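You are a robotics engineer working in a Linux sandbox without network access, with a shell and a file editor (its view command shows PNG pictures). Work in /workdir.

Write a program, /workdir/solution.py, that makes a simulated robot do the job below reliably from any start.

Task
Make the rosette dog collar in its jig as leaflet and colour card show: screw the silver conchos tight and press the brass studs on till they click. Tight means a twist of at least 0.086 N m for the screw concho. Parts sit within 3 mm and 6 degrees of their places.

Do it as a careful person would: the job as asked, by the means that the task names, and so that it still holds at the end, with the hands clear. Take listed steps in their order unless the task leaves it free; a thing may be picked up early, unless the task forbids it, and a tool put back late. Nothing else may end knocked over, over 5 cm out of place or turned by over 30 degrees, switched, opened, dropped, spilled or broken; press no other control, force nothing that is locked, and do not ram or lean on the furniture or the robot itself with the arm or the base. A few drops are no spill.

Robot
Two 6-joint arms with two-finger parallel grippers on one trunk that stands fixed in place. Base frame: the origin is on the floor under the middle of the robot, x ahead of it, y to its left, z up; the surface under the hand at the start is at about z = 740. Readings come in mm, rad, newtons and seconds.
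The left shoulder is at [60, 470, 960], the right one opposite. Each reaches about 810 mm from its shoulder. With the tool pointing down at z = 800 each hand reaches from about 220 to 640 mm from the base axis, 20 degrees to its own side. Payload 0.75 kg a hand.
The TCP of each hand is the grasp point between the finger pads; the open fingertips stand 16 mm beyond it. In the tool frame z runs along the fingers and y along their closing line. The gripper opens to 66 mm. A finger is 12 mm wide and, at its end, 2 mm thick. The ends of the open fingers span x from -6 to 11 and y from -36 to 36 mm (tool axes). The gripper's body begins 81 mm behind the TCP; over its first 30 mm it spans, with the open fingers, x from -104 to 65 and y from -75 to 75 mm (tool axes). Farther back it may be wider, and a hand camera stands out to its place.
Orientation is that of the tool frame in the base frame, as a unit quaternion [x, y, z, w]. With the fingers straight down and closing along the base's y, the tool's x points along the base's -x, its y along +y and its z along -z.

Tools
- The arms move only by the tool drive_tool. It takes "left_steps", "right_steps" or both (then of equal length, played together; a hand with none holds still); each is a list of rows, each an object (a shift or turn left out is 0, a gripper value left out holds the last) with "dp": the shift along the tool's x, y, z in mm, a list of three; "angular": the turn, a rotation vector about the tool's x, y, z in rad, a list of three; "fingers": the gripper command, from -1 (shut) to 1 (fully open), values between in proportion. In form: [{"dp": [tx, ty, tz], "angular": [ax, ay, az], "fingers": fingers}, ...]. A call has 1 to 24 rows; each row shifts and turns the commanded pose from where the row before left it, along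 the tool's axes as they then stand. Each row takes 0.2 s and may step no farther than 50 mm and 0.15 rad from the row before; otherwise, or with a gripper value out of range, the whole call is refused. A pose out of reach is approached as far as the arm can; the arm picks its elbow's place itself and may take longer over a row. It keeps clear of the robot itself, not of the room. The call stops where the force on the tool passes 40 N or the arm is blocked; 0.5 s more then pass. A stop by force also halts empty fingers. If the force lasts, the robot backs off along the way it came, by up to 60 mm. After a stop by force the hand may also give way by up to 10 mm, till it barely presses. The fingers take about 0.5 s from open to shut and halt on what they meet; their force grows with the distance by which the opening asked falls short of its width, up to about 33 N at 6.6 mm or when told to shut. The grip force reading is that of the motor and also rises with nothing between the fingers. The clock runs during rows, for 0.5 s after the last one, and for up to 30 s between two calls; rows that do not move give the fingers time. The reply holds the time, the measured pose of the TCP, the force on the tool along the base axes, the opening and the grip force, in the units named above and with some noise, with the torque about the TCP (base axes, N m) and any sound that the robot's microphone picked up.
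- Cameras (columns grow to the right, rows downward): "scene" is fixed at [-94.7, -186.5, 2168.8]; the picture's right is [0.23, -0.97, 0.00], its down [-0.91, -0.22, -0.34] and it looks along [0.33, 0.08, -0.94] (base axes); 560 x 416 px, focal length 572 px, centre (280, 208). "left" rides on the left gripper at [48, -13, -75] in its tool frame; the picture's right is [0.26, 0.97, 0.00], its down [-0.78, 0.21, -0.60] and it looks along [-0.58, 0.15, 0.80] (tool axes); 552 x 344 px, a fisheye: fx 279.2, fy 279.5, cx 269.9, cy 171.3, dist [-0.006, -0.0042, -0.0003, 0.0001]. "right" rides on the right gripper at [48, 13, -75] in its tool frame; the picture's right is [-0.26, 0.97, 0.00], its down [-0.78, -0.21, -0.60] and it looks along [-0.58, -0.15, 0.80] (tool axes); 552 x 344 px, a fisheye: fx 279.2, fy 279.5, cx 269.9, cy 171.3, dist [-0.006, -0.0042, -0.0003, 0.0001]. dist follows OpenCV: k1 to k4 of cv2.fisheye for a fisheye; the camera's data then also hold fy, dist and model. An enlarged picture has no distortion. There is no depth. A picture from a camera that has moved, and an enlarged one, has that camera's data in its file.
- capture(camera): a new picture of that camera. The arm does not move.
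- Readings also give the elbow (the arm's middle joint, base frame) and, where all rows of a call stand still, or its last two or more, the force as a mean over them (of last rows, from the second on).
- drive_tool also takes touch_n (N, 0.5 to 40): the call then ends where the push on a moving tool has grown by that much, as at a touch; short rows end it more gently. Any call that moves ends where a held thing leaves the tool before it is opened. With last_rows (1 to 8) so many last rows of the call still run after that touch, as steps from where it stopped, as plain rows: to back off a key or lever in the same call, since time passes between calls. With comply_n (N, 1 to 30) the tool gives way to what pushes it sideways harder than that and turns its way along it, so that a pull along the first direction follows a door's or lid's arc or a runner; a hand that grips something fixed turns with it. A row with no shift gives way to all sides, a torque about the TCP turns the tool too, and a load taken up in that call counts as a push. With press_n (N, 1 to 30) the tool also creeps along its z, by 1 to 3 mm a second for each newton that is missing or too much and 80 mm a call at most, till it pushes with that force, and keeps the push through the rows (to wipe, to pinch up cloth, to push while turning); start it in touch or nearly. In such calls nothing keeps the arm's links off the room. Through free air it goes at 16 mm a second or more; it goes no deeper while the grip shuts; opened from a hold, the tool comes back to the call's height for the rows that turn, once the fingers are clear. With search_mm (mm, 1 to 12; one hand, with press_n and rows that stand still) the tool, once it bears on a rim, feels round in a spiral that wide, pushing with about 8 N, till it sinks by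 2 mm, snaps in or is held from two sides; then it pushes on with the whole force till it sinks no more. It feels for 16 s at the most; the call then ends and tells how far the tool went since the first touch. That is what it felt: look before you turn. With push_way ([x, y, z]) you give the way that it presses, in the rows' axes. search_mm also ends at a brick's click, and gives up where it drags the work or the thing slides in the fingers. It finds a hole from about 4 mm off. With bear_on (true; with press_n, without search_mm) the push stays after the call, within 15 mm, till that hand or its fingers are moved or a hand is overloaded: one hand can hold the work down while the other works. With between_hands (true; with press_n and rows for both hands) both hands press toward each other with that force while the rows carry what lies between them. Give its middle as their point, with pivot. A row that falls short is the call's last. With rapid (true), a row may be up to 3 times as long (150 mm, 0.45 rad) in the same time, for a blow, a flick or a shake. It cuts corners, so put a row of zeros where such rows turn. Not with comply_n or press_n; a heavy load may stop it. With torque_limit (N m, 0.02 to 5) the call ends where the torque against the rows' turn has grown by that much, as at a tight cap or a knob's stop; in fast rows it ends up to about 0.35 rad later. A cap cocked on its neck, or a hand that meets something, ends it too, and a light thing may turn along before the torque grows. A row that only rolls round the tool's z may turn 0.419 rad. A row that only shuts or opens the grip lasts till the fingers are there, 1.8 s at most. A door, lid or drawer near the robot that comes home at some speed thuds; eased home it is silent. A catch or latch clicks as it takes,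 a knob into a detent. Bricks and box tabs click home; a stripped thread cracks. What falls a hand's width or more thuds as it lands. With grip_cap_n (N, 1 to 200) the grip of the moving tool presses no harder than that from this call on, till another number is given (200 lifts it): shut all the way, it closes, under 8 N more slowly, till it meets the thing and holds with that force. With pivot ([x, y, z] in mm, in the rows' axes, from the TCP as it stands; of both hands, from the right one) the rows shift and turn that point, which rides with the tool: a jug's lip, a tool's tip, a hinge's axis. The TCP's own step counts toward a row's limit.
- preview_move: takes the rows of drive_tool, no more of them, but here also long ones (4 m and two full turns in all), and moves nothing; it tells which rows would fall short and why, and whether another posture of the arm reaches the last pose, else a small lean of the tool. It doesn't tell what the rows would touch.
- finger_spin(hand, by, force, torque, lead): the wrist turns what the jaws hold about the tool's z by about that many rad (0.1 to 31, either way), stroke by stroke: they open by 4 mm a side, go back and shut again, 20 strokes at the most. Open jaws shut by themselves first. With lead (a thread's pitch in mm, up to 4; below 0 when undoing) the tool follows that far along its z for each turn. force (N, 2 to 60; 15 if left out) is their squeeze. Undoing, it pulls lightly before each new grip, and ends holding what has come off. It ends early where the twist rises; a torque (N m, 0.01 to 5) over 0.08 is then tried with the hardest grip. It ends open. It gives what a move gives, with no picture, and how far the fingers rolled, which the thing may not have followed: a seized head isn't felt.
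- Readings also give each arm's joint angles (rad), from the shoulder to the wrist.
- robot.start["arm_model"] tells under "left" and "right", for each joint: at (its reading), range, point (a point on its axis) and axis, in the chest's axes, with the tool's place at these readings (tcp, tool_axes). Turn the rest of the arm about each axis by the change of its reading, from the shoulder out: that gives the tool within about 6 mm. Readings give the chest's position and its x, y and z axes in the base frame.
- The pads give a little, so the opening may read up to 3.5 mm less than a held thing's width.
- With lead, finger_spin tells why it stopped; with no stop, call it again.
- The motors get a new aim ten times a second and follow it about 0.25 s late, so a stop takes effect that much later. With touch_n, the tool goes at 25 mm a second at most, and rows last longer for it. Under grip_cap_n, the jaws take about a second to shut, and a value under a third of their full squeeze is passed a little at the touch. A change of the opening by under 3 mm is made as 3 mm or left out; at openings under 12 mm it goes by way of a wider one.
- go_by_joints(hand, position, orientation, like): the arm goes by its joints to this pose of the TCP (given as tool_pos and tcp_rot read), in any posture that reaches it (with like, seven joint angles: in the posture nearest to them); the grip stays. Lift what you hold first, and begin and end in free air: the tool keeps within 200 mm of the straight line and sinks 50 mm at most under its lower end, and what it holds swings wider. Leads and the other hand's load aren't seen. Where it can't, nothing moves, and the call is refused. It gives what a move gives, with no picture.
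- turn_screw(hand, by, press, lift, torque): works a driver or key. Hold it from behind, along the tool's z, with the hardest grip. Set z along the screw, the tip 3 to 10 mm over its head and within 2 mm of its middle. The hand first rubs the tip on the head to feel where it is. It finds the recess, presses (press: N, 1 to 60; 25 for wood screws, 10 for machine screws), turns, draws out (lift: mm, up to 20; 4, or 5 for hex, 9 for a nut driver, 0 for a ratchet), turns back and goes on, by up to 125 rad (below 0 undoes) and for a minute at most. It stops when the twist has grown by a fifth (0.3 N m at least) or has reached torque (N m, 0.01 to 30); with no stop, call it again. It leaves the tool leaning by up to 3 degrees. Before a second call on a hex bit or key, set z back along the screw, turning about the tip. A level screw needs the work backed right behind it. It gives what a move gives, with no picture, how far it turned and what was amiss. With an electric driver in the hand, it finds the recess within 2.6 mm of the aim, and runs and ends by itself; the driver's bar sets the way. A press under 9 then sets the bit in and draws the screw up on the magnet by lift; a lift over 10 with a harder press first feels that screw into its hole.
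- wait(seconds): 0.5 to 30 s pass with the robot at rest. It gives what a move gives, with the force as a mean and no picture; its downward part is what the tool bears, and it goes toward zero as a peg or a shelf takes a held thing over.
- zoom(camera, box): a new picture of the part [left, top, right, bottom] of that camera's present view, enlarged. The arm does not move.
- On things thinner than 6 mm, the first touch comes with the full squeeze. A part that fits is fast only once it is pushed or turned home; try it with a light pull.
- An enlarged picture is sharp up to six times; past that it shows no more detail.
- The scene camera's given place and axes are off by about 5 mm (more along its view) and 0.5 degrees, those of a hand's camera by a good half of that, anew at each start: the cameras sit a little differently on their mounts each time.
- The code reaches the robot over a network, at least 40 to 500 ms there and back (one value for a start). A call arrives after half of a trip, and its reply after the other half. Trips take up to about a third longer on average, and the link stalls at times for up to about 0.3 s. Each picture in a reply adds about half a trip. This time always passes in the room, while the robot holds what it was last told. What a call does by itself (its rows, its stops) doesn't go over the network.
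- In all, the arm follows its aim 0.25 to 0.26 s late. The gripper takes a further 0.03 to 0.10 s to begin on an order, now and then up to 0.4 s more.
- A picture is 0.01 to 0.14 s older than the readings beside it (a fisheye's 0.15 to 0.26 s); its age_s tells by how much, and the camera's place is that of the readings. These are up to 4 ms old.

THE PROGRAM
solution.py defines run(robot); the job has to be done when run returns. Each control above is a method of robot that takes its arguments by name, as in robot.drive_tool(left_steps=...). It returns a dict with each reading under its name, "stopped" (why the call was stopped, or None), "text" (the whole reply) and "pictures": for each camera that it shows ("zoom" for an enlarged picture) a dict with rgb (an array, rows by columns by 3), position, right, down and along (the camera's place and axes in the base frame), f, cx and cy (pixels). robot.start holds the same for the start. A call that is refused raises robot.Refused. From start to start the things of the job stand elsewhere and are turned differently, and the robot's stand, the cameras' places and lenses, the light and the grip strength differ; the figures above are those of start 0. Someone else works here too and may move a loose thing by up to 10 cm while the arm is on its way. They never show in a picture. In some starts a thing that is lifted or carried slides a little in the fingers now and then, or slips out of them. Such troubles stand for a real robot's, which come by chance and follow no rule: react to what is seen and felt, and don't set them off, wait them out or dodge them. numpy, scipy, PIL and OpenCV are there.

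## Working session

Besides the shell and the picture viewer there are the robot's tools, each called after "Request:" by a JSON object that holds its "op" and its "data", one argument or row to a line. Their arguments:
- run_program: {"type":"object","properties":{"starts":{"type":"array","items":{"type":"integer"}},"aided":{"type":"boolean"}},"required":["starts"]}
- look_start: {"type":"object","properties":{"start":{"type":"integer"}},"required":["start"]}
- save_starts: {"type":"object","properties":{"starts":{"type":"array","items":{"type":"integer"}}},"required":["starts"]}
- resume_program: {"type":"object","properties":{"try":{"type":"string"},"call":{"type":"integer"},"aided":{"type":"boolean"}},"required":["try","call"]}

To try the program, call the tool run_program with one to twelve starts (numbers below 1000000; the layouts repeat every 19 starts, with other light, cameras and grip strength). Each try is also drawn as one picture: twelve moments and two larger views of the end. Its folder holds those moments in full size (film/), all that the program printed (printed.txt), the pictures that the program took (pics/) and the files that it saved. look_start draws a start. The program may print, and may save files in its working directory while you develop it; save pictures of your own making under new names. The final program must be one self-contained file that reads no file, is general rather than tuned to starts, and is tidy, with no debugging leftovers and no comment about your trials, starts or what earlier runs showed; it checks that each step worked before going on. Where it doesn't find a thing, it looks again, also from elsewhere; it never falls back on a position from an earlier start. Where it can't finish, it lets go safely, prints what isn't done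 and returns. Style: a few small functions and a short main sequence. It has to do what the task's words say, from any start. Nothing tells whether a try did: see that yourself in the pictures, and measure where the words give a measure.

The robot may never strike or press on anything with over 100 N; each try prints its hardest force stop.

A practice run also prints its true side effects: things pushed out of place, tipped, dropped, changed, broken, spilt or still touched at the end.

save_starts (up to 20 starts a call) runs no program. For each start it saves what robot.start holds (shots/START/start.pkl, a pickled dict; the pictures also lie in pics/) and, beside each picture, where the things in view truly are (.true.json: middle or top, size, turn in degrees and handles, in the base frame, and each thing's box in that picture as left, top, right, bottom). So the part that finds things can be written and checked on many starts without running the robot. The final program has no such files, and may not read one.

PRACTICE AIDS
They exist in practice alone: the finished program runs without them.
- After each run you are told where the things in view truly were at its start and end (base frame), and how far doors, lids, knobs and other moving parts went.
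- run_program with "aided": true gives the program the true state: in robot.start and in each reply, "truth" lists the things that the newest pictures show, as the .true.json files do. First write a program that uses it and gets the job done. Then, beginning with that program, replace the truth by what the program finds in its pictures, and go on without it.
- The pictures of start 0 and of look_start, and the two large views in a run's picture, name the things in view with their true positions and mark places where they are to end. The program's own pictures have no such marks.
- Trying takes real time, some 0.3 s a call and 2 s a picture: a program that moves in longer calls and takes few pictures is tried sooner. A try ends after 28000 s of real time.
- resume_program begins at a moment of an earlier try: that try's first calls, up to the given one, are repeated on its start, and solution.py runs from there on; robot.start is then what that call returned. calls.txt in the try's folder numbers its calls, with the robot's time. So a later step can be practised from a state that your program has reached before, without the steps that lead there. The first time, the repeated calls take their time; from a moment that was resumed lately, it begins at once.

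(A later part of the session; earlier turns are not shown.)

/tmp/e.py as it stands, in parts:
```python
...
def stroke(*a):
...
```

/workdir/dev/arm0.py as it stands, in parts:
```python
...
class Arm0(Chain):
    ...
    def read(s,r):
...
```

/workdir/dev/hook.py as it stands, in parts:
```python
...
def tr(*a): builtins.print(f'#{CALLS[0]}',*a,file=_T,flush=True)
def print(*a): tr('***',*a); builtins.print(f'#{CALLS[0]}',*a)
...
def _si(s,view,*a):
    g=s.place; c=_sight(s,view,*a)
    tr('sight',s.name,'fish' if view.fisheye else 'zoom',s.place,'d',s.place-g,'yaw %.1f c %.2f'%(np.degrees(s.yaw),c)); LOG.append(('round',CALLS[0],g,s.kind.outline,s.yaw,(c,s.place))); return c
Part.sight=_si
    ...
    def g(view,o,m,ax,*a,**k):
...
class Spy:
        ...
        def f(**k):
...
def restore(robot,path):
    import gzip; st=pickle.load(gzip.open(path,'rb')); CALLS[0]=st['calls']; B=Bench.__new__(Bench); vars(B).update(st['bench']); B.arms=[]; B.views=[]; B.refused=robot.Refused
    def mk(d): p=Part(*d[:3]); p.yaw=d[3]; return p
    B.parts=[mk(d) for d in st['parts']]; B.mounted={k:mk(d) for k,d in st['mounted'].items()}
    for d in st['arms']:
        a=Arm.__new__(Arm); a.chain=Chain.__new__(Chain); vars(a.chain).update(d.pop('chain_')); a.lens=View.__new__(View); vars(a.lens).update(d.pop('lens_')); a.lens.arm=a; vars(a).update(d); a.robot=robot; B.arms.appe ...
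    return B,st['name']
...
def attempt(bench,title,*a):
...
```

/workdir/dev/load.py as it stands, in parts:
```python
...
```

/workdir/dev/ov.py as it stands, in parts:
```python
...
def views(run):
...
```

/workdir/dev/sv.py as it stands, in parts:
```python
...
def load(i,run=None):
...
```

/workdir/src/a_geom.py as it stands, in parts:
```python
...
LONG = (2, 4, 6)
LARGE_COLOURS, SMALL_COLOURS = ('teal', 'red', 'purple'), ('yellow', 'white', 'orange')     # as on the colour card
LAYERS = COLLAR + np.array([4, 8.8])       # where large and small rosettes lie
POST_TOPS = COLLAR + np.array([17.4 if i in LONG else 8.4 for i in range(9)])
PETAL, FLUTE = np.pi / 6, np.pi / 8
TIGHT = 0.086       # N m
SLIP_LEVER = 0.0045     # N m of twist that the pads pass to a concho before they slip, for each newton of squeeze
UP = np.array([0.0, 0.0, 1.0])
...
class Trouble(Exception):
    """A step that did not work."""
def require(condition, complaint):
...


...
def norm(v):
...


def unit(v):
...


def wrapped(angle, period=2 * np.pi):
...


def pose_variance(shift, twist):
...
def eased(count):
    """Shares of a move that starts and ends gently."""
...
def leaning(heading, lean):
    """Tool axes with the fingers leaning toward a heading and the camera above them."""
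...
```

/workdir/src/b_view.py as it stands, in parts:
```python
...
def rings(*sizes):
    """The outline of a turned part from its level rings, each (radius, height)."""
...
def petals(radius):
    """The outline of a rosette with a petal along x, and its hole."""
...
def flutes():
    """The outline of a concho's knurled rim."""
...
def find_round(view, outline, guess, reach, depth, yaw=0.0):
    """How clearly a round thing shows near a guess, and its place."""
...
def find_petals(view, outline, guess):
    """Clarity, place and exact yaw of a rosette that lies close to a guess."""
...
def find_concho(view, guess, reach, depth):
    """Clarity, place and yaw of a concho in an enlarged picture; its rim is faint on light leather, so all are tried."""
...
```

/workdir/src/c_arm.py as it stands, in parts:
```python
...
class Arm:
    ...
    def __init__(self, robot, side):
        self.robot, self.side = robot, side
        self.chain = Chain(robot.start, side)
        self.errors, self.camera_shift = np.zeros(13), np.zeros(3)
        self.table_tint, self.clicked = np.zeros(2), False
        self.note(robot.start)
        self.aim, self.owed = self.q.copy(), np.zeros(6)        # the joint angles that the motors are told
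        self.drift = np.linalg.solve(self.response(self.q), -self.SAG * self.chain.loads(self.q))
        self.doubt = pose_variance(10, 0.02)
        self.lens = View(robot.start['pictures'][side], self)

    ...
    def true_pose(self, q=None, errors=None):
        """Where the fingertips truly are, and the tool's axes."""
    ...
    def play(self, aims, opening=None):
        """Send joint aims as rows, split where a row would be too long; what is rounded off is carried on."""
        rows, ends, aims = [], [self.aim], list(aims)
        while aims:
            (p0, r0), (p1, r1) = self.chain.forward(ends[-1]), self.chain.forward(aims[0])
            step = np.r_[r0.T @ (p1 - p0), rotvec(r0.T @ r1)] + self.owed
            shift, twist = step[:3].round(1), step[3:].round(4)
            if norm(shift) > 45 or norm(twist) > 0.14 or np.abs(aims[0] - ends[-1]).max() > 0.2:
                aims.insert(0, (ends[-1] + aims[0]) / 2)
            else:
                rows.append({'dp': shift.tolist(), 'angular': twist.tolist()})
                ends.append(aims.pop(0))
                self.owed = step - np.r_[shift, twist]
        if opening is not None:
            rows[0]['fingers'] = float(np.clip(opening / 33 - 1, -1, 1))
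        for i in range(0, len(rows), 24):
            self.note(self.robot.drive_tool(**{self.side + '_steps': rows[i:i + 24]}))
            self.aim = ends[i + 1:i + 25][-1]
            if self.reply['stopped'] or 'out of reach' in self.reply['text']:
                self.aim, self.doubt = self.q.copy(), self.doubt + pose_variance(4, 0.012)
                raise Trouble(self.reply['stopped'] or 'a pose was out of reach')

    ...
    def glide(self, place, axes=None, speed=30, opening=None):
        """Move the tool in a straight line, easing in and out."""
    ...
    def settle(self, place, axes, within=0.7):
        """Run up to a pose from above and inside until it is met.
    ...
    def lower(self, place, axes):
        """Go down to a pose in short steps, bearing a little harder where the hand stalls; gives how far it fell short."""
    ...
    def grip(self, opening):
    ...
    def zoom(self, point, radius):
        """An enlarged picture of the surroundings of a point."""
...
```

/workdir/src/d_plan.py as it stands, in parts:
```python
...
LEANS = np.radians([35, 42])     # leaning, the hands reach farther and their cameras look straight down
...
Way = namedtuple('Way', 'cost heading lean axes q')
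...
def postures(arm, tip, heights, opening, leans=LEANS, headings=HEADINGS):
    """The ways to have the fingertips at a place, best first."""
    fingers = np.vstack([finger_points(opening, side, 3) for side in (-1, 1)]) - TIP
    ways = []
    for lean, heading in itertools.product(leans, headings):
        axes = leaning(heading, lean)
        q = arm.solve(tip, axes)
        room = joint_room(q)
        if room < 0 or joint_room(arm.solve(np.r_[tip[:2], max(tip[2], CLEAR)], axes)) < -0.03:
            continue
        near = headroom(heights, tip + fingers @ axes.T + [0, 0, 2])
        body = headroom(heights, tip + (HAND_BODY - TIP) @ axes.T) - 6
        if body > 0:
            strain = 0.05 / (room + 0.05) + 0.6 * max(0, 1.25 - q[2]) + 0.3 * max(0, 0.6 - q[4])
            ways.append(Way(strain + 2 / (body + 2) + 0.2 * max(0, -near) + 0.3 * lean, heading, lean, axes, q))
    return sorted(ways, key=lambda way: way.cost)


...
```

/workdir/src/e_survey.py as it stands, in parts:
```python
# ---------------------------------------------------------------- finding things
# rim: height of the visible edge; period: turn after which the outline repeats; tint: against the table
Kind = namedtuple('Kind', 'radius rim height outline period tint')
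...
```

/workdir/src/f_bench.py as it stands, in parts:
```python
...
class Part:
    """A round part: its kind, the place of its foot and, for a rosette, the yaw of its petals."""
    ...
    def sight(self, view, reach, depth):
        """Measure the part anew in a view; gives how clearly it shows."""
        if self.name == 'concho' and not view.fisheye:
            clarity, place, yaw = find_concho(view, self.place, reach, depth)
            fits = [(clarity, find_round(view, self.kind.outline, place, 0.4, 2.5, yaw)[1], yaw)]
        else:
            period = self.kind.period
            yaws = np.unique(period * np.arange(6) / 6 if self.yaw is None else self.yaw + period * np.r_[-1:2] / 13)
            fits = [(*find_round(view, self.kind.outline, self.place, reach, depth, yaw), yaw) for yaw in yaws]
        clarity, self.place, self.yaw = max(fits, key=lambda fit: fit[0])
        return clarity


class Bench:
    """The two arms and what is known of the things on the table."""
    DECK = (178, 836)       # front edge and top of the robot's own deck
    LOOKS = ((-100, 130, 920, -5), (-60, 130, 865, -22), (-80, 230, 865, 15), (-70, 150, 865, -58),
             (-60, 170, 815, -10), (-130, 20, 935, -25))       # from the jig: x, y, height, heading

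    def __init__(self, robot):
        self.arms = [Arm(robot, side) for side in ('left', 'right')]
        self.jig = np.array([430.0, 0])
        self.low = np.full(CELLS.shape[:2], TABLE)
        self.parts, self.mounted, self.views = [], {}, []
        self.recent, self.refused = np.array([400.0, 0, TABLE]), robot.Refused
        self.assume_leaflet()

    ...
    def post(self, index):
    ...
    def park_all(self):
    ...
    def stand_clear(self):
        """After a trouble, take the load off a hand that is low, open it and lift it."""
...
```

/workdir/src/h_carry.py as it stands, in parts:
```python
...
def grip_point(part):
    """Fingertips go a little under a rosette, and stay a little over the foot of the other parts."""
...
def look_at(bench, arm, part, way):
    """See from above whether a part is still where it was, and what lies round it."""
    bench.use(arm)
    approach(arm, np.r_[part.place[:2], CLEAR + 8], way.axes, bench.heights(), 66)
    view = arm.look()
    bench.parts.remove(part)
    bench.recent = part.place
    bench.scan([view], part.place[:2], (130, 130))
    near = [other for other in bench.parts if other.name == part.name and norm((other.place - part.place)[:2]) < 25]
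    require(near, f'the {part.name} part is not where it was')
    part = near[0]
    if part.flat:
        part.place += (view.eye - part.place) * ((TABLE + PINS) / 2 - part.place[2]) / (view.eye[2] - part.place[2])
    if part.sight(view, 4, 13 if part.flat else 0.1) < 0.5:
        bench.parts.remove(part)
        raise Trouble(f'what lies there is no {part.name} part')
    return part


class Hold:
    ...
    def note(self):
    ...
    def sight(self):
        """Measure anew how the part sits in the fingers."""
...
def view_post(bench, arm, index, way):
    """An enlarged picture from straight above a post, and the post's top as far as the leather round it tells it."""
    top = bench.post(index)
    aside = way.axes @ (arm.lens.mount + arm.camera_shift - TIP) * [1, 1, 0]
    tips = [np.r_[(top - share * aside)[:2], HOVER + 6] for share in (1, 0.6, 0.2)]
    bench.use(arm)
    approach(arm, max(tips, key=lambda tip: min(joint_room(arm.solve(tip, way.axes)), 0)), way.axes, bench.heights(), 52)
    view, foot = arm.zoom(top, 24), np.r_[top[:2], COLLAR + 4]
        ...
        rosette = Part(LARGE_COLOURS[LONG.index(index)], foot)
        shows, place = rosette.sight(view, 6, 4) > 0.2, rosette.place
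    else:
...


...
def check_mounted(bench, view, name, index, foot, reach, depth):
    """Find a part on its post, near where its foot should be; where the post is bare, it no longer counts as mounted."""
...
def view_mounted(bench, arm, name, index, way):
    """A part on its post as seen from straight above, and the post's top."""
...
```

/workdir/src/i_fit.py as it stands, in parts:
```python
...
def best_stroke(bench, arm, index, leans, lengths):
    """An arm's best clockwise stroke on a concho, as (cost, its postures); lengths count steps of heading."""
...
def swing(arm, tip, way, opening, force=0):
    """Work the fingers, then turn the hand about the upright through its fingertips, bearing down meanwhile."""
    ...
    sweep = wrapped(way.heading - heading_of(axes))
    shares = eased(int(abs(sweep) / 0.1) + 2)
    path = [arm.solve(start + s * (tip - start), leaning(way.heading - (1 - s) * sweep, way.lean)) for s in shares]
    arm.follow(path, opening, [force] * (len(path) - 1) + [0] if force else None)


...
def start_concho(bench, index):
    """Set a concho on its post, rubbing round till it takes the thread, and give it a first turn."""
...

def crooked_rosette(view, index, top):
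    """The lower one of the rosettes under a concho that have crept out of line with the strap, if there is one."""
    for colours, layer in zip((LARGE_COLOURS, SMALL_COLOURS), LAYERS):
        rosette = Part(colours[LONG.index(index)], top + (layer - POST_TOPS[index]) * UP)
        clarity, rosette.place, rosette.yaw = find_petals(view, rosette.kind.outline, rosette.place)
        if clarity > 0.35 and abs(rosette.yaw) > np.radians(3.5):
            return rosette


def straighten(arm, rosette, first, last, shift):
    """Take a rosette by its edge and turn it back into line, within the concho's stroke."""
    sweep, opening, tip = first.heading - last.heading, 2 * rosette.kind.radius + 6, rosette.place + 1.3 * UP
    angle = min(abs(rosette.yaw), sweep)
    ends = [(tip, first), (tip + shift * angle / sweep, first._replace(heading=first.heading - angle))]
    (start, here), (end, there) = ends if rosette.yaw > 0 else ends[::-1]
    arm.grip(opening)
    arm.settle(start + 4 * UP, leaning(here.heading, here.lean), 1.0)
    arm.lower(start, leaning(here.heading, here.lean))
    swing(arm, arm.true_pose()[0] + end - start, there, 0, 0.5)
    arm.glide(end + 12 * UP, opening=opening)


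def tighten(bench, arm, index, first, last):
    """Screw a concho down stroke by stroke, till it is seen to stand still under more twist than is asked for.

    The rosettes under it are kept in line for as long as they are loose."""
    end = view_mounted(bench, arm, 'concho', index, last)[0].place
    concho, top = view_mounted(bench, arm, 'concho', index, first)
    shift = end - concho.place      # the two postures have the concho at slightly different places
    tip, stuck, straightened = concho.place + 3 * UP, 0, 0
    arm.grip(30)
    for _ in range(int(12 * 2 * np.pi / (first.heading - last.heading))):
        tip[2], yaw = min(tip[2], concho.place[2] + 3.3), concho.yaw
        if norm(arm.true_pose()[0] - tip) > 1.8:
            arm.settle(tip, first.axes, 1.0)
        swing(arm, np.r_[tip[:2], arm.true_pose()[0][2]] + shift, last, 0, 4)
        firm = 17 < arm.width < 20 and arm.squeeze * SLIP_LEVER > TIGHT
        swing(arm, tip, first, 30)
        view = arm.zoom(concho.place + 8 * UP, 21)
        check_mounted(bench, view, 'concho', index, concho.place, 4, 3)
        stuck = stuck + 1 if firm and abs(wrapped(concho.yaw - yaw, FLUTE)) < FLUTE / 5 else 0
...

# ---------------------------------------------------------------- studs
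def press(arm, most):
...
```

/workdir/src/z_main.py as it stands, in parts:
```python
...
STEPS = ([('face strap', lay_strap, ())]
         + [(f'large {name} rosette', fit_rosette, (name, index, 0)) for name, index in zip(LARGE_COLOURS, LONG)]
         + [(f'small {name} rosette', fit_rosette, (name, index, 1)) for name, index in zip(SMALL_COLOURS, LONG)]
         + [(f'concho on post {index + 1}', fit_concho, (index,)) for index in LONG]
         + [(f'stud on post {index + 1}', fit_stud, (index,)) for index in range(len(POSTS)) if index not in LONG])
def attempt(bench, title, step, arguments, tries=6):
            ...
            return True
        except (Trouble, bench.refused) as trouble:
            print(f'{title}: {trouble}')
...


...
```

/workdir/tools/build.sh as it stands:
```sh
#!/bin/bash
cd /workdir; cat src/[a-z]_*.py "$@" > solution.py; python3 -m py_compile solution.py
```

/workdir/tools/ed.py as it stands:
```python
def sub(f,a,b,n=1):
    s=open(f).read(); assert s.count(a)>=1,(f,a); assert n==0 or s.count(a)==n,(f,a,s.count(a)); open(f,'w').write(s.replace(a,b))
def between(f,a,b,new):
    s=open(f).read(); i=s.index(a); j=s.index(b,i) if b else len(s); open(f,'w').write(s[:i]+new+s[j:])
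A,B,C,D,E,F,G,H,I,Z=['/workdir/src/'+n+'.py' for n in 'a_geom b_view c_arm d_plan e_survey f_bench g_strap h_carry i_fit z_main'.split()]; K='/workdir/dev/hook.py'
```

```bash
cd /workdir; sed -n '/===== face strap/,/===== large teal/p' runs/049_start61/trace.txt | cut -c1-190 | head -24; echo; sed -n '/===== small yellow/,/===== small white/p' runs/049_start57/trace.txt | cut -c1-170 | head -24;  echo; sed -n '/===== stud on post 6/,/===== stud on post 8/p' runs/049_start66/trace.txt | cut -c1-170 | head -70
```

```text
#53 ===== face strap t 160 cpu 37
#59 long jig [434.94  67.79 755.19] d [-0.34  0.67 -0.81] [-0.77  0.   -0.1 ] c 0.79
#63 long strap [349.44  53.9  755.16] d [-0.37 -0.93 -2.84] [ 0.33 -0.03 -0.59] c 0.90
#65 long strap [349.48  54.19 755.22] d [0.03 0.29 0.06] [-1.03  0.11  0.06] c 0.90
#68 settle left 2 calls [ 0.92 -0.67  0.55] 0.2 deg q2 1.81
#71 lower by 3.6 in 3 [-0.07  0.4   0.4 ]
#74 long strap [350.54  56.36 793.16] d [1.54 1.6  1.48] [ 1.47 -0.16  0.37] c 0.29
#75 !! stopped in row 1 (left hand): the held thing left the tool; the commanded pose is now the measured one []
#76 *** face strap: stopped in row 1 (left hand): the held thing left the tool; the commanded pose is now the measured one
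#90 long jig [434.84  67.57 755.2 ] d [-0.45  0.45 -0.8 ] [-0.78  0.   -0.1 ] c 0.78
#94 long strap [350.48  54.76 755.47] d [ 1.94  0.62 -2.53] [ 0.    0.   -0.45] c 0.90
#96 long strap [350.6   54.78 755.05] d [ 0.12  0.02 -0.42] [-0.27  0.03  0.02] c 0.90
#99 settle left 2 calls [-0.57 -0.76  0.29] 0.1 deg q2 1.80
#100 lower by 3.3 in 1 [-0.99 -0.87  0.05]
#103 long strap [350.16  55.21 788.9 ] d [-0.44  0.31  0.08] [-1.04  0.12 -0.1 ] c 0.77
#105 long strap [435.04  68.17 785.87] d [-0.04  0.36  0.13] [ 0.94 -0.   -0.02] c 0.76
#107 long strap [435.9   67.03 781.1 ] d [-0.21 -0.32 -0.24] [-0.07  0.    0.06] c 0.77
#108 settle left 1 calls [ 0.62  0.21 -0.03] 0.3 deg q2 1.59
#111 lower by 8.1 in 3 [ 0.06  0.43 -0.02]
#111 thread end [ 0.06  0.43 -5.62]
#114 lower by 9.0 in 3 [-0.55 -0.27  0.04]
#114 thread end [-0.55 -0.27 -5.56]
#117 long strap [434.44  67.55 758.16] d [-0.39 -0.02 -1.04] [ 0.97 -0.   -0.05] c 0.83
#117 ===== large teal rosette t 308 cpu 49

#222 ===== small yellow rosette t 541 cpu 63
#228 sight yellow fish [370.43 234.21 760.12] d [ 1.12  1.12 11.12] yaw 20.0 c 0.80
#233 sight teal zoom [533.09  51.78 757.94] d [ 3.44 -3.67 -2.06] yaw 0.0 c 0.88
#234 level 2 left h -6 l 35 [ 3.44 -3.67 -2.06]
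#234 post [533.4   51.44 771.34] d [ 0.31 -0.34  0.  ] c 0.70
#236 sight yellow fish [374.01 236.59 743.03] d [ 1.24 -0.18 -5.97] yaw 20.0 c 0.75
#239 sight yellow zoom [374.38 235.4  753.78] d [ 0.37 -1.19 10.75] yaw 20.0 c 0.73
#241 settle left 2 calls [-0.21  0.7   0.91] 0.2 deg q2 1.64
#242 lower by 3.9 in 1 [-0.44  0.64  0.6 ]
#248 sight yellow zoom [532.38  52.27 781.76] d [-0.93 -0.32  4.6 ] yaw -60.7 c 0.75
#251 settle left 3 calls [ 0.09 -0.66 -0.38] 0.2 deg q2 1.14
#255 lower by 9.2 in 4 [ 1.3  -0.4   5.39]
#256 RUB 1.2 [ 0.79 -0.05 -1.83]
#259 lower by 5.3 in 3 [ 1.43 -1.17  5.15]
#260 RUB 2.2 [ 0.95 -0.88 -1.9 ]
#263 lower by 5.2 in 3 [ 1.36 -1.19  5.28]
#263 thread end [ 1.36 -1.19 -1.82]
#265 LAY DOWN yellow [339.65   0.   740.  ]
#272 lower by 9.7 in 3 [ 1.19 -1.26  9.74]
#274 *** small yellow rosette: the part does not find its post
#279 sight yellow fish [338.75  -0.2  733.35] d [ -1.3   -0.93 -15.65] yaw 5.0 c 0.85
#282 sight teal zoom [532.58  52.82 758.82] d [ 2.93 -2.63 -1.18] yaw 0.0 c 0.76
#283 level 2 left h -78 l 35 [ 2.93 -2.63 -1.18]
#283 post [532.84  52.32 772.22] d [ 0.26 -0.5   0.  ] c 0.79

#1463 ===== stud on post 6 t 3272 cpu 347
#1469 sight stud fish [ 380.97 -134.51  739.99] d [-0.25 -0.39 -0.01] yaw 0.0 c 0.93
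#1473 level 5 right h 60 l 42 [-0.14  0.02 -0.9 ]
#1473 post [579.99 -23.13 763.5 ] d [ 0.79 -0.54  0.  ] c 0.72
#1476 sight stud fish [ 380.74 -134.36  739.92] d [-0.23  0.15 -0.08] yaw 0.0 c 0.93
#1479 sight stud zoom [ 381.43 -134.08  739.66] d [ 0.69  0.27 -0.26] yaw 0.0 c 0.97
#1481 settle right 2 calls [-0.08 -0.54 -0.05] 0.3 deg q2 1.62
#1483 lower by 3.0 in 2 [0.76 0.37 0.64]
#1489 sight stud zoom [577.79 -23.29 770.99] d [-1.73 -0.6   0.28] yaw -63.0 c 0.49
#1490 settle right 1 calls [-0.17 -0.4   0.22] 0.3 deg q2 1.01
#1497 lower by 8.7 in 7 [0.65 0.44 2.48]
#1497 thread end [ 0.65  0.44 -3.52]
#1498 bear 6 [582.07 -22.32 762.55] [14.9, 10.0, 8.8]
#1499 bear 10 [581.12 -22.93 762.53] [16.7, 11.0, 10.9]
#1500 bear 14 [580.17 -23.5  762.5 ] [20.9, 13.9, 13.1]
#1511 level 5 right h 21 l 42 [-0.48  0.02 -1.2 ]
#1511 sight stud zoom [579.39 -23.07 761.3 ] d [ 0.54 -0.49  0.6 ] yaw 0.0 c 0.93
#1511 sight stud zoom [579.39 -23.07 761.34] d [-0.   -0.    0.04] yaw 0.0 c 0.93
#1515 settle right 3 calls [0.18 0.5  0.51] 0.3 deg q2 1.01
#1521 lower by 6.5 in 6 [1.69 0.35 1.36]
#1526 settle right 5 calls [-0.27 -0.85  0.12] 0.3 deg q2 1.03
#1531 lower by 6.1 in 5 [0.11 0.34 2.1 ]
#1532 bear 6 [579.56 -22.87 771.63] [6.3, 7.4, 8.5]
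#1533 bear 10 [578.86 -23.66 771.14] [8.7, 10.1, 13.4]
#1534 *** stud on post 6: the stud on post 6 does not click
#1541 level 5 right h 21 l 42 [-0.69  0.01 -0.9 ]
#1541 sight stud zoom [579.15 -22.66 761.35] d [ 0.5  -0.07  0.35] yaw 0.0 c 0.93
#1541 sight stud zoom [579.15 -22.66 761.35] d [0. 0. 0.] yaw 0.0 c 0.93
#1545 settle right 3 calls [-0.39  0.32 -0.1 ] 0.2 deg q2 1.01
#1549 lower by 5.9 in 4 [1.41 0.58 1.57]
#1550 settle right 1 calls [-0.25  0.33 -0.94] 0.2 deg q2 1.02
#1555 lower by 5.1 in 5 [1.18 0.12 2.15]
#1556 bear 6 [580.06 -22.69 771.6 ] [-6.5, -6.4, 11.2]
#1557 !!  ['heard: snap']
#1557 bear 10 [579.74 -23.22 770.91] [8.3, 10.5, 13.0]
#1558 ===== stud on post 8 t 3437 cpu 352
```

```bash
cd /workdir; cat > dev/t55.py <<'E'
exec(open('/workdir/dev/ov.py').read().split("if __name__")[0])
import time
for run in sys.argv[1:]:
    n=0; worst=0; t=0; lo=1
    for v in views(run):
        if v.fisheye or not v.fits: continue
        g,o,yaw,(c,p)=v.fits[0]
        if len(o[0])!=204 or abs(g[2]-760)>1e-6 or norm(o[0][0][:2])<15: continue
        for d in ((0,0,0),(0,5,0)) if run[-2:]!='58' else ((0,0,0),):
            r=Part('teal',g+d); t0=time.time(); c1=r.sight(v,11,4); c2=r.sight(v,1.5,3); t+=time.time()-t0; n+=1
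            e=r.place-p; lo=min(lo,c2)
            if norm(e*[1,1,.5])>0.5: print(run,v.call,d,'was %.2f'%c,p-g,'now %.2f %.2f'%(c1,c2),e)
    print(run,n,'views','%.2f s'%(t/n),'lowest %.2f'%lo)
E
(python3 dev/t55.py 049_start58 049_start55 049_start66 > /tmp/a.txt &  python3 dev/t55.py 049_start57 049_start61 049_start65 > /tmp/b.txt; wait); cat /tmp/a.txt /tmp/b.txt
```

```text
049_start58 457 (0, 0, 0) was 0.20 [ 1.46 -1.68 -3.26] now 0.53 0.53 [-1.36 -7.93  3.92]
049_start58 461 (0, 0, 0) was 0.20 [ 1.57 -1.41 -2.98] now 0.53 0.53 [-1.34 -8.17  3.44]
049_start58 464 (0, 0, 0) was 0.18 [ 5.03 -3.57 -5.52] now 0.55 0.55 [-5.04 -5.8   4.79]
049_start58 467 (0, 0, 0) was 0.18 [-2.06 -1.53 -2.02] now 0.55 0.55 [ 1.96 -7.88  1.42]
049_start58 470 (0, 0, 0) was 0.20 [ 1.39 -2.03 -3.58] now 0.55 0.55 [-1.32 -7.89  4.09]
049_start58 11 views 2.54 s lowest 0.53
049_start55 14 views 2.76 s lowest 0.75
049_start66 24 views 2.86 s lowest 0.53
049_start57 32 views 3.13 s lowest 0.50
049_start61 32 views 2.08 s lowest 0.48
049_start65 24 views 1.45 s lowest 0.48
```

```bash
cd /workdir; python3 - <<'E'
exec(open('tools/ed.py').read())
sub(H,"rosette.sight(view, 6, 4) > 0.2","rosette.sight(view, 11, 4) > 0.25")
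sub(F,"DECK = (178, 836)       # front edge and top of the robot's own deck","DECK = (188, 846)       # front edge and top of the robot's own deck, with a margin")
sub(F,"self.parts, self.mounted, self.views = [], {}, []","self.parts, self.mounted, self.homes, self.views = [], {}, {}, []")
between(F,"        if self.name == 'concho' and not view.fisheye:","        clarity, self.place, self.yaw = max(","""        if self.flat:
            yaws = PETAL * np.arange(6) / 6 if self.yaw is None else self.yaw + PETAL * np.r_[-1:2] / 13
            fits = [(*find_round(view, self.kind.outline, self.place, reach, depth, yaw), yaw) for yaw in yaws]
        elif self.name == 'concho' and not view.fisheye:
            clarity, place, yaw = find_concho(view, self.place, reach, depth)
            fits = [(clarity, find_round(view, flutes(), place, 0.4, 2.5, yaw)[1], yaw)]
        else:
            fits = [(*find_round(view, self.kind.outline, self.place, reach, depth), 0.0)]
""")
between(E,"# rim: height of the visible edge","TINTS =","""# rim: height of the visible edge; tint: against the table
Kind = namedtuple('Kind', 'radius rim height outline tint')
LARGE, SMALL = (18.3, 3.6, 4, petals(19)), (13.0, 3.6, 4, petals(13.5))
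KINDS = {'teal': Kind(*LARGE, (-1.18, -0.10)), 'yellow': Kind(*SMALL, (0.41, -1.28)),
         'red': Kind(*LARGE, (1.59, -0.20)), 'white': Kind(*SMALL, (0.25, -0.27)),
         'purple': Kind(*LARGE, (0.76, 0.53)), 'orange': Kind(*SMALL, (1.01, -0.74)),
         'concho': Kind(9.15, 7.0, 11, rings((9.15, 8)), (0.21, -0.18)),
         'stud': Kind(7.0, 8.0, 12, rings((6.96, 8)), (0.40, -0.94))}
""")
sub(C,"        self.table_tint, self.clicked = np.zeros(2), False\n","        self.table_tint, self.clicked, self.barred = np.zeros(2), False, []\n")
sub(C,"""            if self.reply['stopped'] or 'out of reach' in self.reply['text']:
                self.aim, self.doubt = self.q.copy(), self.doubt + pose_variance(4, 0.012)
""","""            barred = 'out of reach' in self.reply['text']
            if barred or self.reply['stopped']:
                self.aim, self.doubt = self.q.copy(), self.doubt + pose_variance(4, 0.012)
                self.barred += [self.q] * barred
""")
sub(D,'''    """The ways to have the fingertips at a place, best first."""''','''    """The ways to have the fingertips at a place, best first; those near a posture that was barred come late."""''')
sub(D,"""            ways.append(Way(strain""","""            strain += sum(max(0, 3 - 6 * np.abs(q - barred).max()) for barred in arm.barred)
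            ways.append(Way(strain""")
between(I,"def crooked_rosette","# ---------------------------------------------------------------- studs",'''def crooked_rosette(view, index, top):
    """The lower one of the rosettes under a concho that have crept out of line with the strap, if there is one."""
    for colours, layer in zip((LARGE_COLOURS, SMALL_COLOURS), LAYERS):
        rosette = Part(colours[LONG.index(index)], top + (layer - POST_TOPS[index]) * UP)
        clarity, rosette.place, rosette.yaw = find_petals(view, rosette.kind.outline, rosette.place)
        if clarity > 0.35 and abs(rosette.yaw) > np.radians(3.3):
            return rosette


def straighten(arm, rosette, first, last, shift):
    """Take a rosette by its edge and turn it back into line, within the concho's stroke."""
    sweep, opening, tip = first.heading - last.heading, 2 * rosette.kind.radius + 8, rosette.place + 1.3 * UP
    angle = min(abs(rosette.yaw), sweep)
    ends = [(tip, first), (tip + shift * angle / sweep, first._replace(heading=first.heading - angle))]
    (start, here), (end, there) = ends if rosette.yaw > 0 else ends[::-1]
    arm.grip(opening)
    arm.settle(start + 4 * UP, leaning(here.heading, here.lean), 1.0)
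    arm.lower(start, leaning(here.heading, here.lean))
    swing(arm, arm.true_pose()[0] + end - start, there, 0, 0.5)
    arm.glide(tip + 12 * UP, first.axes, opening=opening)


def check_collar(bench, arm, concho, index, way):
    """Where a concho is no longer where this posture first saw it, drag the collar back into its groove by it."""
    pull = (bench.homes.setdefault((index, arm.side, way.heading, way.lean), concho.place) - concho.place) * [1, 1, 0]
    if norm(pull * [0.75, 1, 0]) > 2.6:
        arm.settle(grip_point(concho), way.axes, 1.0)
        swing(arm, arm.true_pose()[0] + pull + unit(pull), way, 0, 4)
        raise Trouble('the collar had shifted in the jig')


def tighten(bench, arm, index, first, last):
    """Screw a concho down stroke by stroke, till it is seen to stand still under more twist than is asked for.

    The rosettes under it are kept in line for as long as they are loose."""
    end = view_mounted(bench, arm, 'concho', index, last)[0].place
    concho, top = view_mounted(bench, arm, 'concho', index, first)
    shift = end - concho.place      # the two postures have the concho at slightly different places
    tip, stuck = concho.place + 3 * UP, 0
    arm.grip(30)
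    check_collar(bench, arm, concho, index, first)
    for _ in range(int(12 * 2 * np.pi / (first.heading - last.heading))):
        tip[2], yaw = min(tip[2], concho.place[2] + 3), concho.yaw
        if norm(arm.true_pose()[0] - tip) > 1.8:
            arm.settle(tip, first.axes, 1.0)
        swing(arm, np.r_[tip[:2], arm.true_pose()[0][2]] + shift, last, 0, 4)
        firm = 17 < arm.width < 20 and arm.squeeze * SLIP_LEVER > TIGHT
        swing(arm, tip, first, 30)
        view = arm.zoom(concho.place + 8 * UP, 21)
        check_mounted(bench, view, 'concho', index, concho.place, 4, 3)
        stuck = stuck + 1 if firm and abs(wrapped(concho.yaw - yaw, FLUTE)) < FLUTE / 5 else 0
        if stuck >= 3:
            return require(concho.place[2] < top[2] - 1.5, f'the concho on post {index + 1} jams before it is down')
        for _ in range(0 if stuck else 4):
            rosette = crooked_rosette(view, index, np.r_[concho.place[:2], top[2]])
            if not rosette:
                break
            straighten(arm, rosette, first, last, shift)
            view = arm.zoom(concho.place + 8 * UP, 21)
    raise Trouble(f'the concho on post {index + 1} does not get tight')


def fit_concho(bench, index):
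    """Start a concho and tighten it.

    The strokes end halfway between two flutes, so that it shows whether the concho follows, and they are short,
    so that the fingers do not wander off it when they slip."""
    if ('concho', index) not in bench.mounted:
        start_concho(bench, index)
    strokes = [(*best_stroke(bench, arm, index, (*LEANS, np.radians(46)), (4, 11)), arm) for arm in bench.arms]
    _, run, arm = min(strokes, key=lambda stroke: stroke[0])
    require(run, f'no hand can turn a concho on post {index + 1}')
    tighten(bench, arm, index, run[0], run[-1])


''')
sub(I,"    shares = eased(int(abs(sweep) / 0.1) + 2)\n","    shares = eased(int(max(abs(sweep) / 0.1, norm(tip - start) / 2)) + 2)\n")
sub(Z,"tries=6","tries=8")
sub(K,"LOG.append(('round',CALLS[0],g,s.kind.outline,s.yaw,(c,s.place))); return c","LOG.append(('round',CALLS[0],g,flutes() if s.name=='concho' and not view.fisheye else s.kind.outline,s.yaw,(c,s.place))); return c")
sub(K,"vars(B).update(st['bench']);","B.homes={}; vars(B).update(st['bench']);")
sub(K,"a.lens.arm=a; vars(a).update(d);","a.lens.arm=a; a.barred=[]; vars(a).update(d);")
E
python3 tools/lint.py | grep -v "unused local"; grep -n "period" src/*; cat > dev/t56.py <<'E'
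exec(open('/workdir/dev/ov.py').read().split("if __name__")[0])
for run in sys.argv[1:]:
    out=[]
    for v in views(run):
        if v.fisheye and v.fits and len(v.fits[0][1][0])==128:
            g,o,yaw,(c,p)=v.fits[0]; r=Part('concho',g); c1=r.sight(v,4,0.1); out.append('%.2f>%.2f(%.1f)'%(c,c1,norm(r.place-p)))
    print(run,*out)
E
python3 dev/t56.py 049_start55 049_start67 049_start61 049_start57 049_start66
```

```text
unused globals {'fit_stud', 'fit_concho', 'fit_rosette'}
lines 1571 long 3
src/a_geom.py:63:def wrapped(angle, period=2 * np.pi):
src/a_geom.py:64:    return (angle + period / 2) % period - period / 2
049_start55 0.64>0.74(0.0) 0.62>0.72(0.1) 0.42>0.49(0.1) 0.45>0.53(0.0) 0.63>0.73(0.1) 0.64>0.73(0.1) 0.63>0.72(0.1) 0.62>0.71(0.1) 0.62>0.72(0.1) 0.63>0.74(0.1)
049_start67 0.73>0.83(0.0) 0.74>0.82(0.1) 0.95>0.83(3.4) 0.96>0.86(3.6) 0.59>0.67(0.1) 0.61>0.68(0.1) 0.81>0.40(3.5) 0.90>0.43(4.4) 0.48>0.55(0.2) 0.50>0.57(0.1) 0.50>0.55(0.1) 0.52>0.58(0.1) 0.50>0.57(0.1) 0.97>0.85(2.3) 0.96>0.87(2.9)
049_start61 0.56>0.68(0.1) 0.56>0.69(0.0) 0.95>0.85(2.3) 0.91>0.88(3.6) 0.95>0.89(0.8) 0.93>0.90(0.4) 0.73>0.81(0.2) 0.73>0.81(0.2) 0.92>0.49(5.3) 0.96>0.36(4.7) 0.73>0.81(0.2) 0.72>0.81(0.2) 0.95>0.85(2.6) 0.95>0.84(2.6) 0.96>0.88(1.6) 0.95>0.87(1.6)
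049_start57 0.67>0.77(0.2) 0.68>0.77(0.2) 0.96>0.85(3.9) 0.93>0.79(2.3) 0.72>0.77(0.0) 0.72>0.77(0.1) 0.98>0.60(2.3) 0.97>0.46(3.7) 0.65>0.77(0.3) 0.64>0.74(0.3) 0.93>0.84(2.3) 0.96>0.84(2.3) 0.92>0.88(1.7) 0.93>0.87(1.8)
049_start66 0.64>0.77(0.0) 0.70>0.81(0.3) 0.71>0.81(0.1) 0.95>0.86(3.9) 0.94>0.85(3.8) 0.68>0.76(0.1) 0.71>0.78(0.1) 0.90>0.41(5.0) 0.99>0.42(4.7) 0.66>0.76(0.2) 0.65>0.75(0.1) 0.96>0.85(2.6) 0.95>0.87(2.4)
```

```bash
cd /workdir; python3 - <<'E'
exec(open('tools/ed.py').read())
sub(H,"if part.sight(view, 4, 13 if part.flat else 0.1) < 0.5:","if part.sight(view, 4, 13 if part.flat else 0.1) < 0.35:")
E
cat > dev/e32.py <<'E'

class Homes(dict):
    def setdefault(s,k,v):
        if not s: s[k]=v+[0,5.5,-1]
        tr('home',k,dict.setdefault(s,k,v),v); return s[k]
def main(robot):
    B,name=restore(robot,'/workdir/runs/049_start58/state306.pkl'); CALLS[0]=451; B.homes=Homes()
    L=pickle.load(open('/workdir/runs/049_start58/log.pkl','rb'))
    for a in B.arms:
        e=[l[2] for l in L if l[0]=='play' and l[1]==a.side and l[2]['call']<=451][-1]
        a.note(robot.start); a.aim=e['aim']; a.drift=e['bias']; a.doubt=a.doubt+pose_variance(4,.012); tr(a.side,a.q-e['q'],a.width)
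    c=min((p for p in B.parts if p.name=='concho'),key=lambda p:norm(p.place[:2]-[310,-242])); B.parts.remove(c); c.place=B.post(2)-3*UP; B.mounted['concho',2]=c
    B.stand_clear()
    attempt(B,*STEPS[7]); B.park_all()
E
tools/build.sh dev/hook.py dev/e32.py; grep -n "^451\|^452\|^ *451\| 451 " runs/049_start58/calls.txt | cut -c1-150 | head; sed -n '449,453p' runs/049_start58/calls.txt | cut -c1-150
```

```text
451:451 1021.0 s drive_tool
452:452 1022.1 s drive_tool
449 1014.8 s drive_tool
450 1014.9 s zoom
451 1021.0 s drive_tool
452 1022.1 s drive_tool
453 1023.3 s drive_tool
```

Request:
{"op": "resume_program", "data": {
  "try": "049_start58",
  "call": 451
}}

```text
start 58: the program crashed; ended at 1024 s after 3 calls; force stops 0; side effects: none; picture: runs/050_start58/film.png
truly, at the start (base frame, mm): face strap middle [342.0, 31.0, 756.0], turned -88.0 degrees; large leather rosette middle [342.0, 311.0, 760.0], turned -103.0 degrees; large leather rosette middle [329.0, 255.0, 760.0], turned -103.0 degrees; large leather rosette middle [356.0, 368.0, 760.0], turned -103.0 degrees; small leather rosette middle [271.0, 269.0, 760.0], turned -103.0 degrees; small leather rosette middle [297.0, 382.0, 760.0], turned -103.0 degrees; small leather rosette middle [284.0, 325.0, 760.0], turned -103.0 degrees; screw concho middle [317.0, -243.0, 745.0], turned 10.0 degrees; screw concho middle [411.0, -391.0, 745.0], turned -170.0 degrees; screw concho middle [280.0, -202.0, 745.0], turned 30.0 degrees; brass stud middle [468.0, 367.0, 746.0], turned -83.0 degrees; brass stud middle [391.0, -47.0, 746.0], turned -108.0 degrees; brass stud middle [261.0, -14.0, 746.0], turned 43.0 degrees; brass stud middle [359.0, -166.0, 746.0], turned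 -148.0 degrees; brass stud middle [240.0, 151.0, 746.0], turned -132.0 degrees; brass stud middle [284.0, 151.0, 746.0], turned -114.0 degrees
truly, at the end (base frame, mm): face strap middle [437.0, 14.0, 759.0], turned -90.0 degrees; large leather rosette middle [437.0, 98.0, 763.0], turned -149.0 degrees; large leather rosette middle [438.0, 14.0, 764.0], turned -147.0 degrees; large leather rosette middle [438.0, -71.0, 764.0], turned 149.0 degrees; small leather rosette middle [436.0, 98.0, 768.0], turned -149.0 degrees; small leather rosette middle [437.0, 14.0, 768.0], turned -174.0 degrees; small leather rosette middle [438.0, -71.0, 769.0], turned 153.0 degrees; screw concho middle [437.0, 99.0, 775.0], turned 69.0 degrees; screw concho middle [411.0, -391.0, 745.0], turned -170.0 degrees; screw concho middle [280.0, -202.0, 745.0], turned 30.0 degrees; brass stud middle [468.0, 367.0, 746.0], turned -83.0 degrees; brass stud middle [391.0, -47.0, 746.0], turned -108.0 degrees; brass stud middle [261.0, -14.0, 746.0], turned 43.0 degrees; brass stud middle [359.0, -166.0, 746.0], turned -148.0 degrees; brass stud middle [240.0, 151.0, 746.0], turned -132.0 degrees; brass stud middle [284.0, 151.0, 746.0], turned -114.0 degrees
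#454 t 1024 cpu 1
Traceback (most recent call last):
  File "solution.py", line 1676, in run
    try: globals().get('main',_run)(robot)
         ~~~~~~~~~~~~~~~~~~~~~~~~~~^^^^^^^
  File "solution.py", line 1691, in main
    attempt(B,*STEPS[7]); B.park_all()
    ~~~~~~~^^^^^^^^^^^^^
  File "solution.py", line 1666, in attempt
    TAG[0]=title; tr('=====',title,'t %.0f cpu %.0f'%(NOW[0],time.process_time())); checkpoint(bench,title)
                                                                                    ~~~~~~~~~~^^^^^^^^^^^^^
  File "solution.py", line 1656, in checkpoint
    import gzip; pickle.dump(st,gzip.open(f'state{CALLS[0]}.pkl','wb',1))
                 ~~~~~~~~~~~^^^^^^^^^^^^^^^^^^^^^^^^^^^^^^^^^^^^^^^^^^^^^
_pickle.PicklingError: Can't pickle <class '<run_path>.Homes'>: import of module '<run_path>' failed
```

```bash
cd /workdir; sed -i 's/    attempt(B,\*STEPS\[7\]); B.park_all()/    TAG[0]=STEPS[7][0]; _attempt(B,*STEPS[7]); B.park_all()/' dev/e32.py; tools/build.sh dev/hook.py dev/e32.py
```

```text
(no output)
```

Request:
{"op": "resume_program", "data": {
  "try": "049_start58",
  "call": 451
}}

```text
start 58: the program ran to its end; ended at 1110 s after 48 calls; force stops 0; side effects: none; picture: runs/051_start58/film.png
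truly, at the start (base frame, mm): face strap middle [342.0, 31.0, 756.0], turned -88.0 degrees; large leather rosette middle [342.0, 311.0, 760.0], turned -103.0 degrees; large leather rosette middle [329.0, 255.0, 760.0], turned -103.0 degrees; large leather rosette middle [356.0, 368.0, 760.0], turned -103.0 degrees; small leather rosette middle [271.0, 269.0, 760.0], turned -103.0 degrees; small leather rosette middle [297.0, 382.0, 760.0], turned -103.0 degrees; small leather rosette middle [284.0, 325.0, 760.0], turned -103.0 degrees; screw concho middle [317.0, -243.0, 745.0], turned 10.0 degrees; screw concho middle [411.0, -391.0, 745.0], turned -170.0 degrees; screw concho middle [280.0, -202.0, 745.0], turned 30.0 degrees; brass stud middle [468.0, 367.0, 746.0], turned -83.0 degrees; brass stud middle [391.0, -47.0, 746.0], turned -108.0 degrees; brass stud middle [261.0, -14.0, 746.0], turned 43.0 degrees; brass stud middle [359.0, -166.0, 746.0], turned -148.0 degrees; brass stud middle [240.0, 151.0, 746.0], turned -132.0 degrees; brass stud middle [284.0, 151.0, 746.0], turned -114.0 degrees
truly, at the end (base frame, mm): face strap middle [438.0, 20.0, 758.0], turned -90.0 degrees; large leather rosette middle [437.0, 104.0, 762.0], turned -150.0 degrees; large leather rosette middle [438.0, 20.0, 762.0], turned -147.0 degrees; large leather rosette middle [438.0, -65.0, 762.0], turned 149.0 degrees; small leather rosette middle [437.0, 104.0, 767.0], turned -150.0 degrees; small leather rosette middle [437.0, 20.0, 767.0], turned -174.0 degrees; small leather rosette middle [437.0, -65.0, 767.0], turned 153.0 degrees; screw concho middle [437.0, 105.0, 774.0], turned 66.0 degrees; screw concho middle [411.0, -391.0, 745.0], turned -170.0 degrees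; screw concho middle [280.0, -202.0, 745.0], turned 30.0 degrees; brass stud middle [391.0, -47.0, 746.0], turned -108.0 degrees; brass stud middle [261.0, -14.0, 746.0], turned 43.0 degrees; brass stud middle [359.0, -166.0, 746.0], turned -148.0 degrees; brass stud middle [240.0, 151.0, 746.0], turned -132.0 degrees; brass stud middle [284.0, 151.0, 746.0], turned -114.0 degrees; light switch rocker middle [734.0, 280.0, 1193.0], turned to 7.0 degrees (shut -7.0, open 7.0)
truly, parts that move: light switch rocker turns from -7 (shut) to 7 (open) degrees: 7 at the start, 7 to 7 on the way, 7 at the end
#467 concho on post 3: the collar had shifted in the jig
#499 t 1110 cpu 13
```

```bash
cd /workdir; python3 - <<'E'
exec(open('tools/ed.py').read())
sub(Z,"except (Trouble, bench.refused) as trouble:","except (Trouble, bench.refused, ValueError) as trouble:")
E
mkdir -p bak/src_052; cp src/* bak/src_052/; tools/build.sh dev/hook.py; df -h /workdir | tail -1; du -sh runs
```

```text
/dev/vda        252G  8.0G   74G  10% /
6.4G	runs
```

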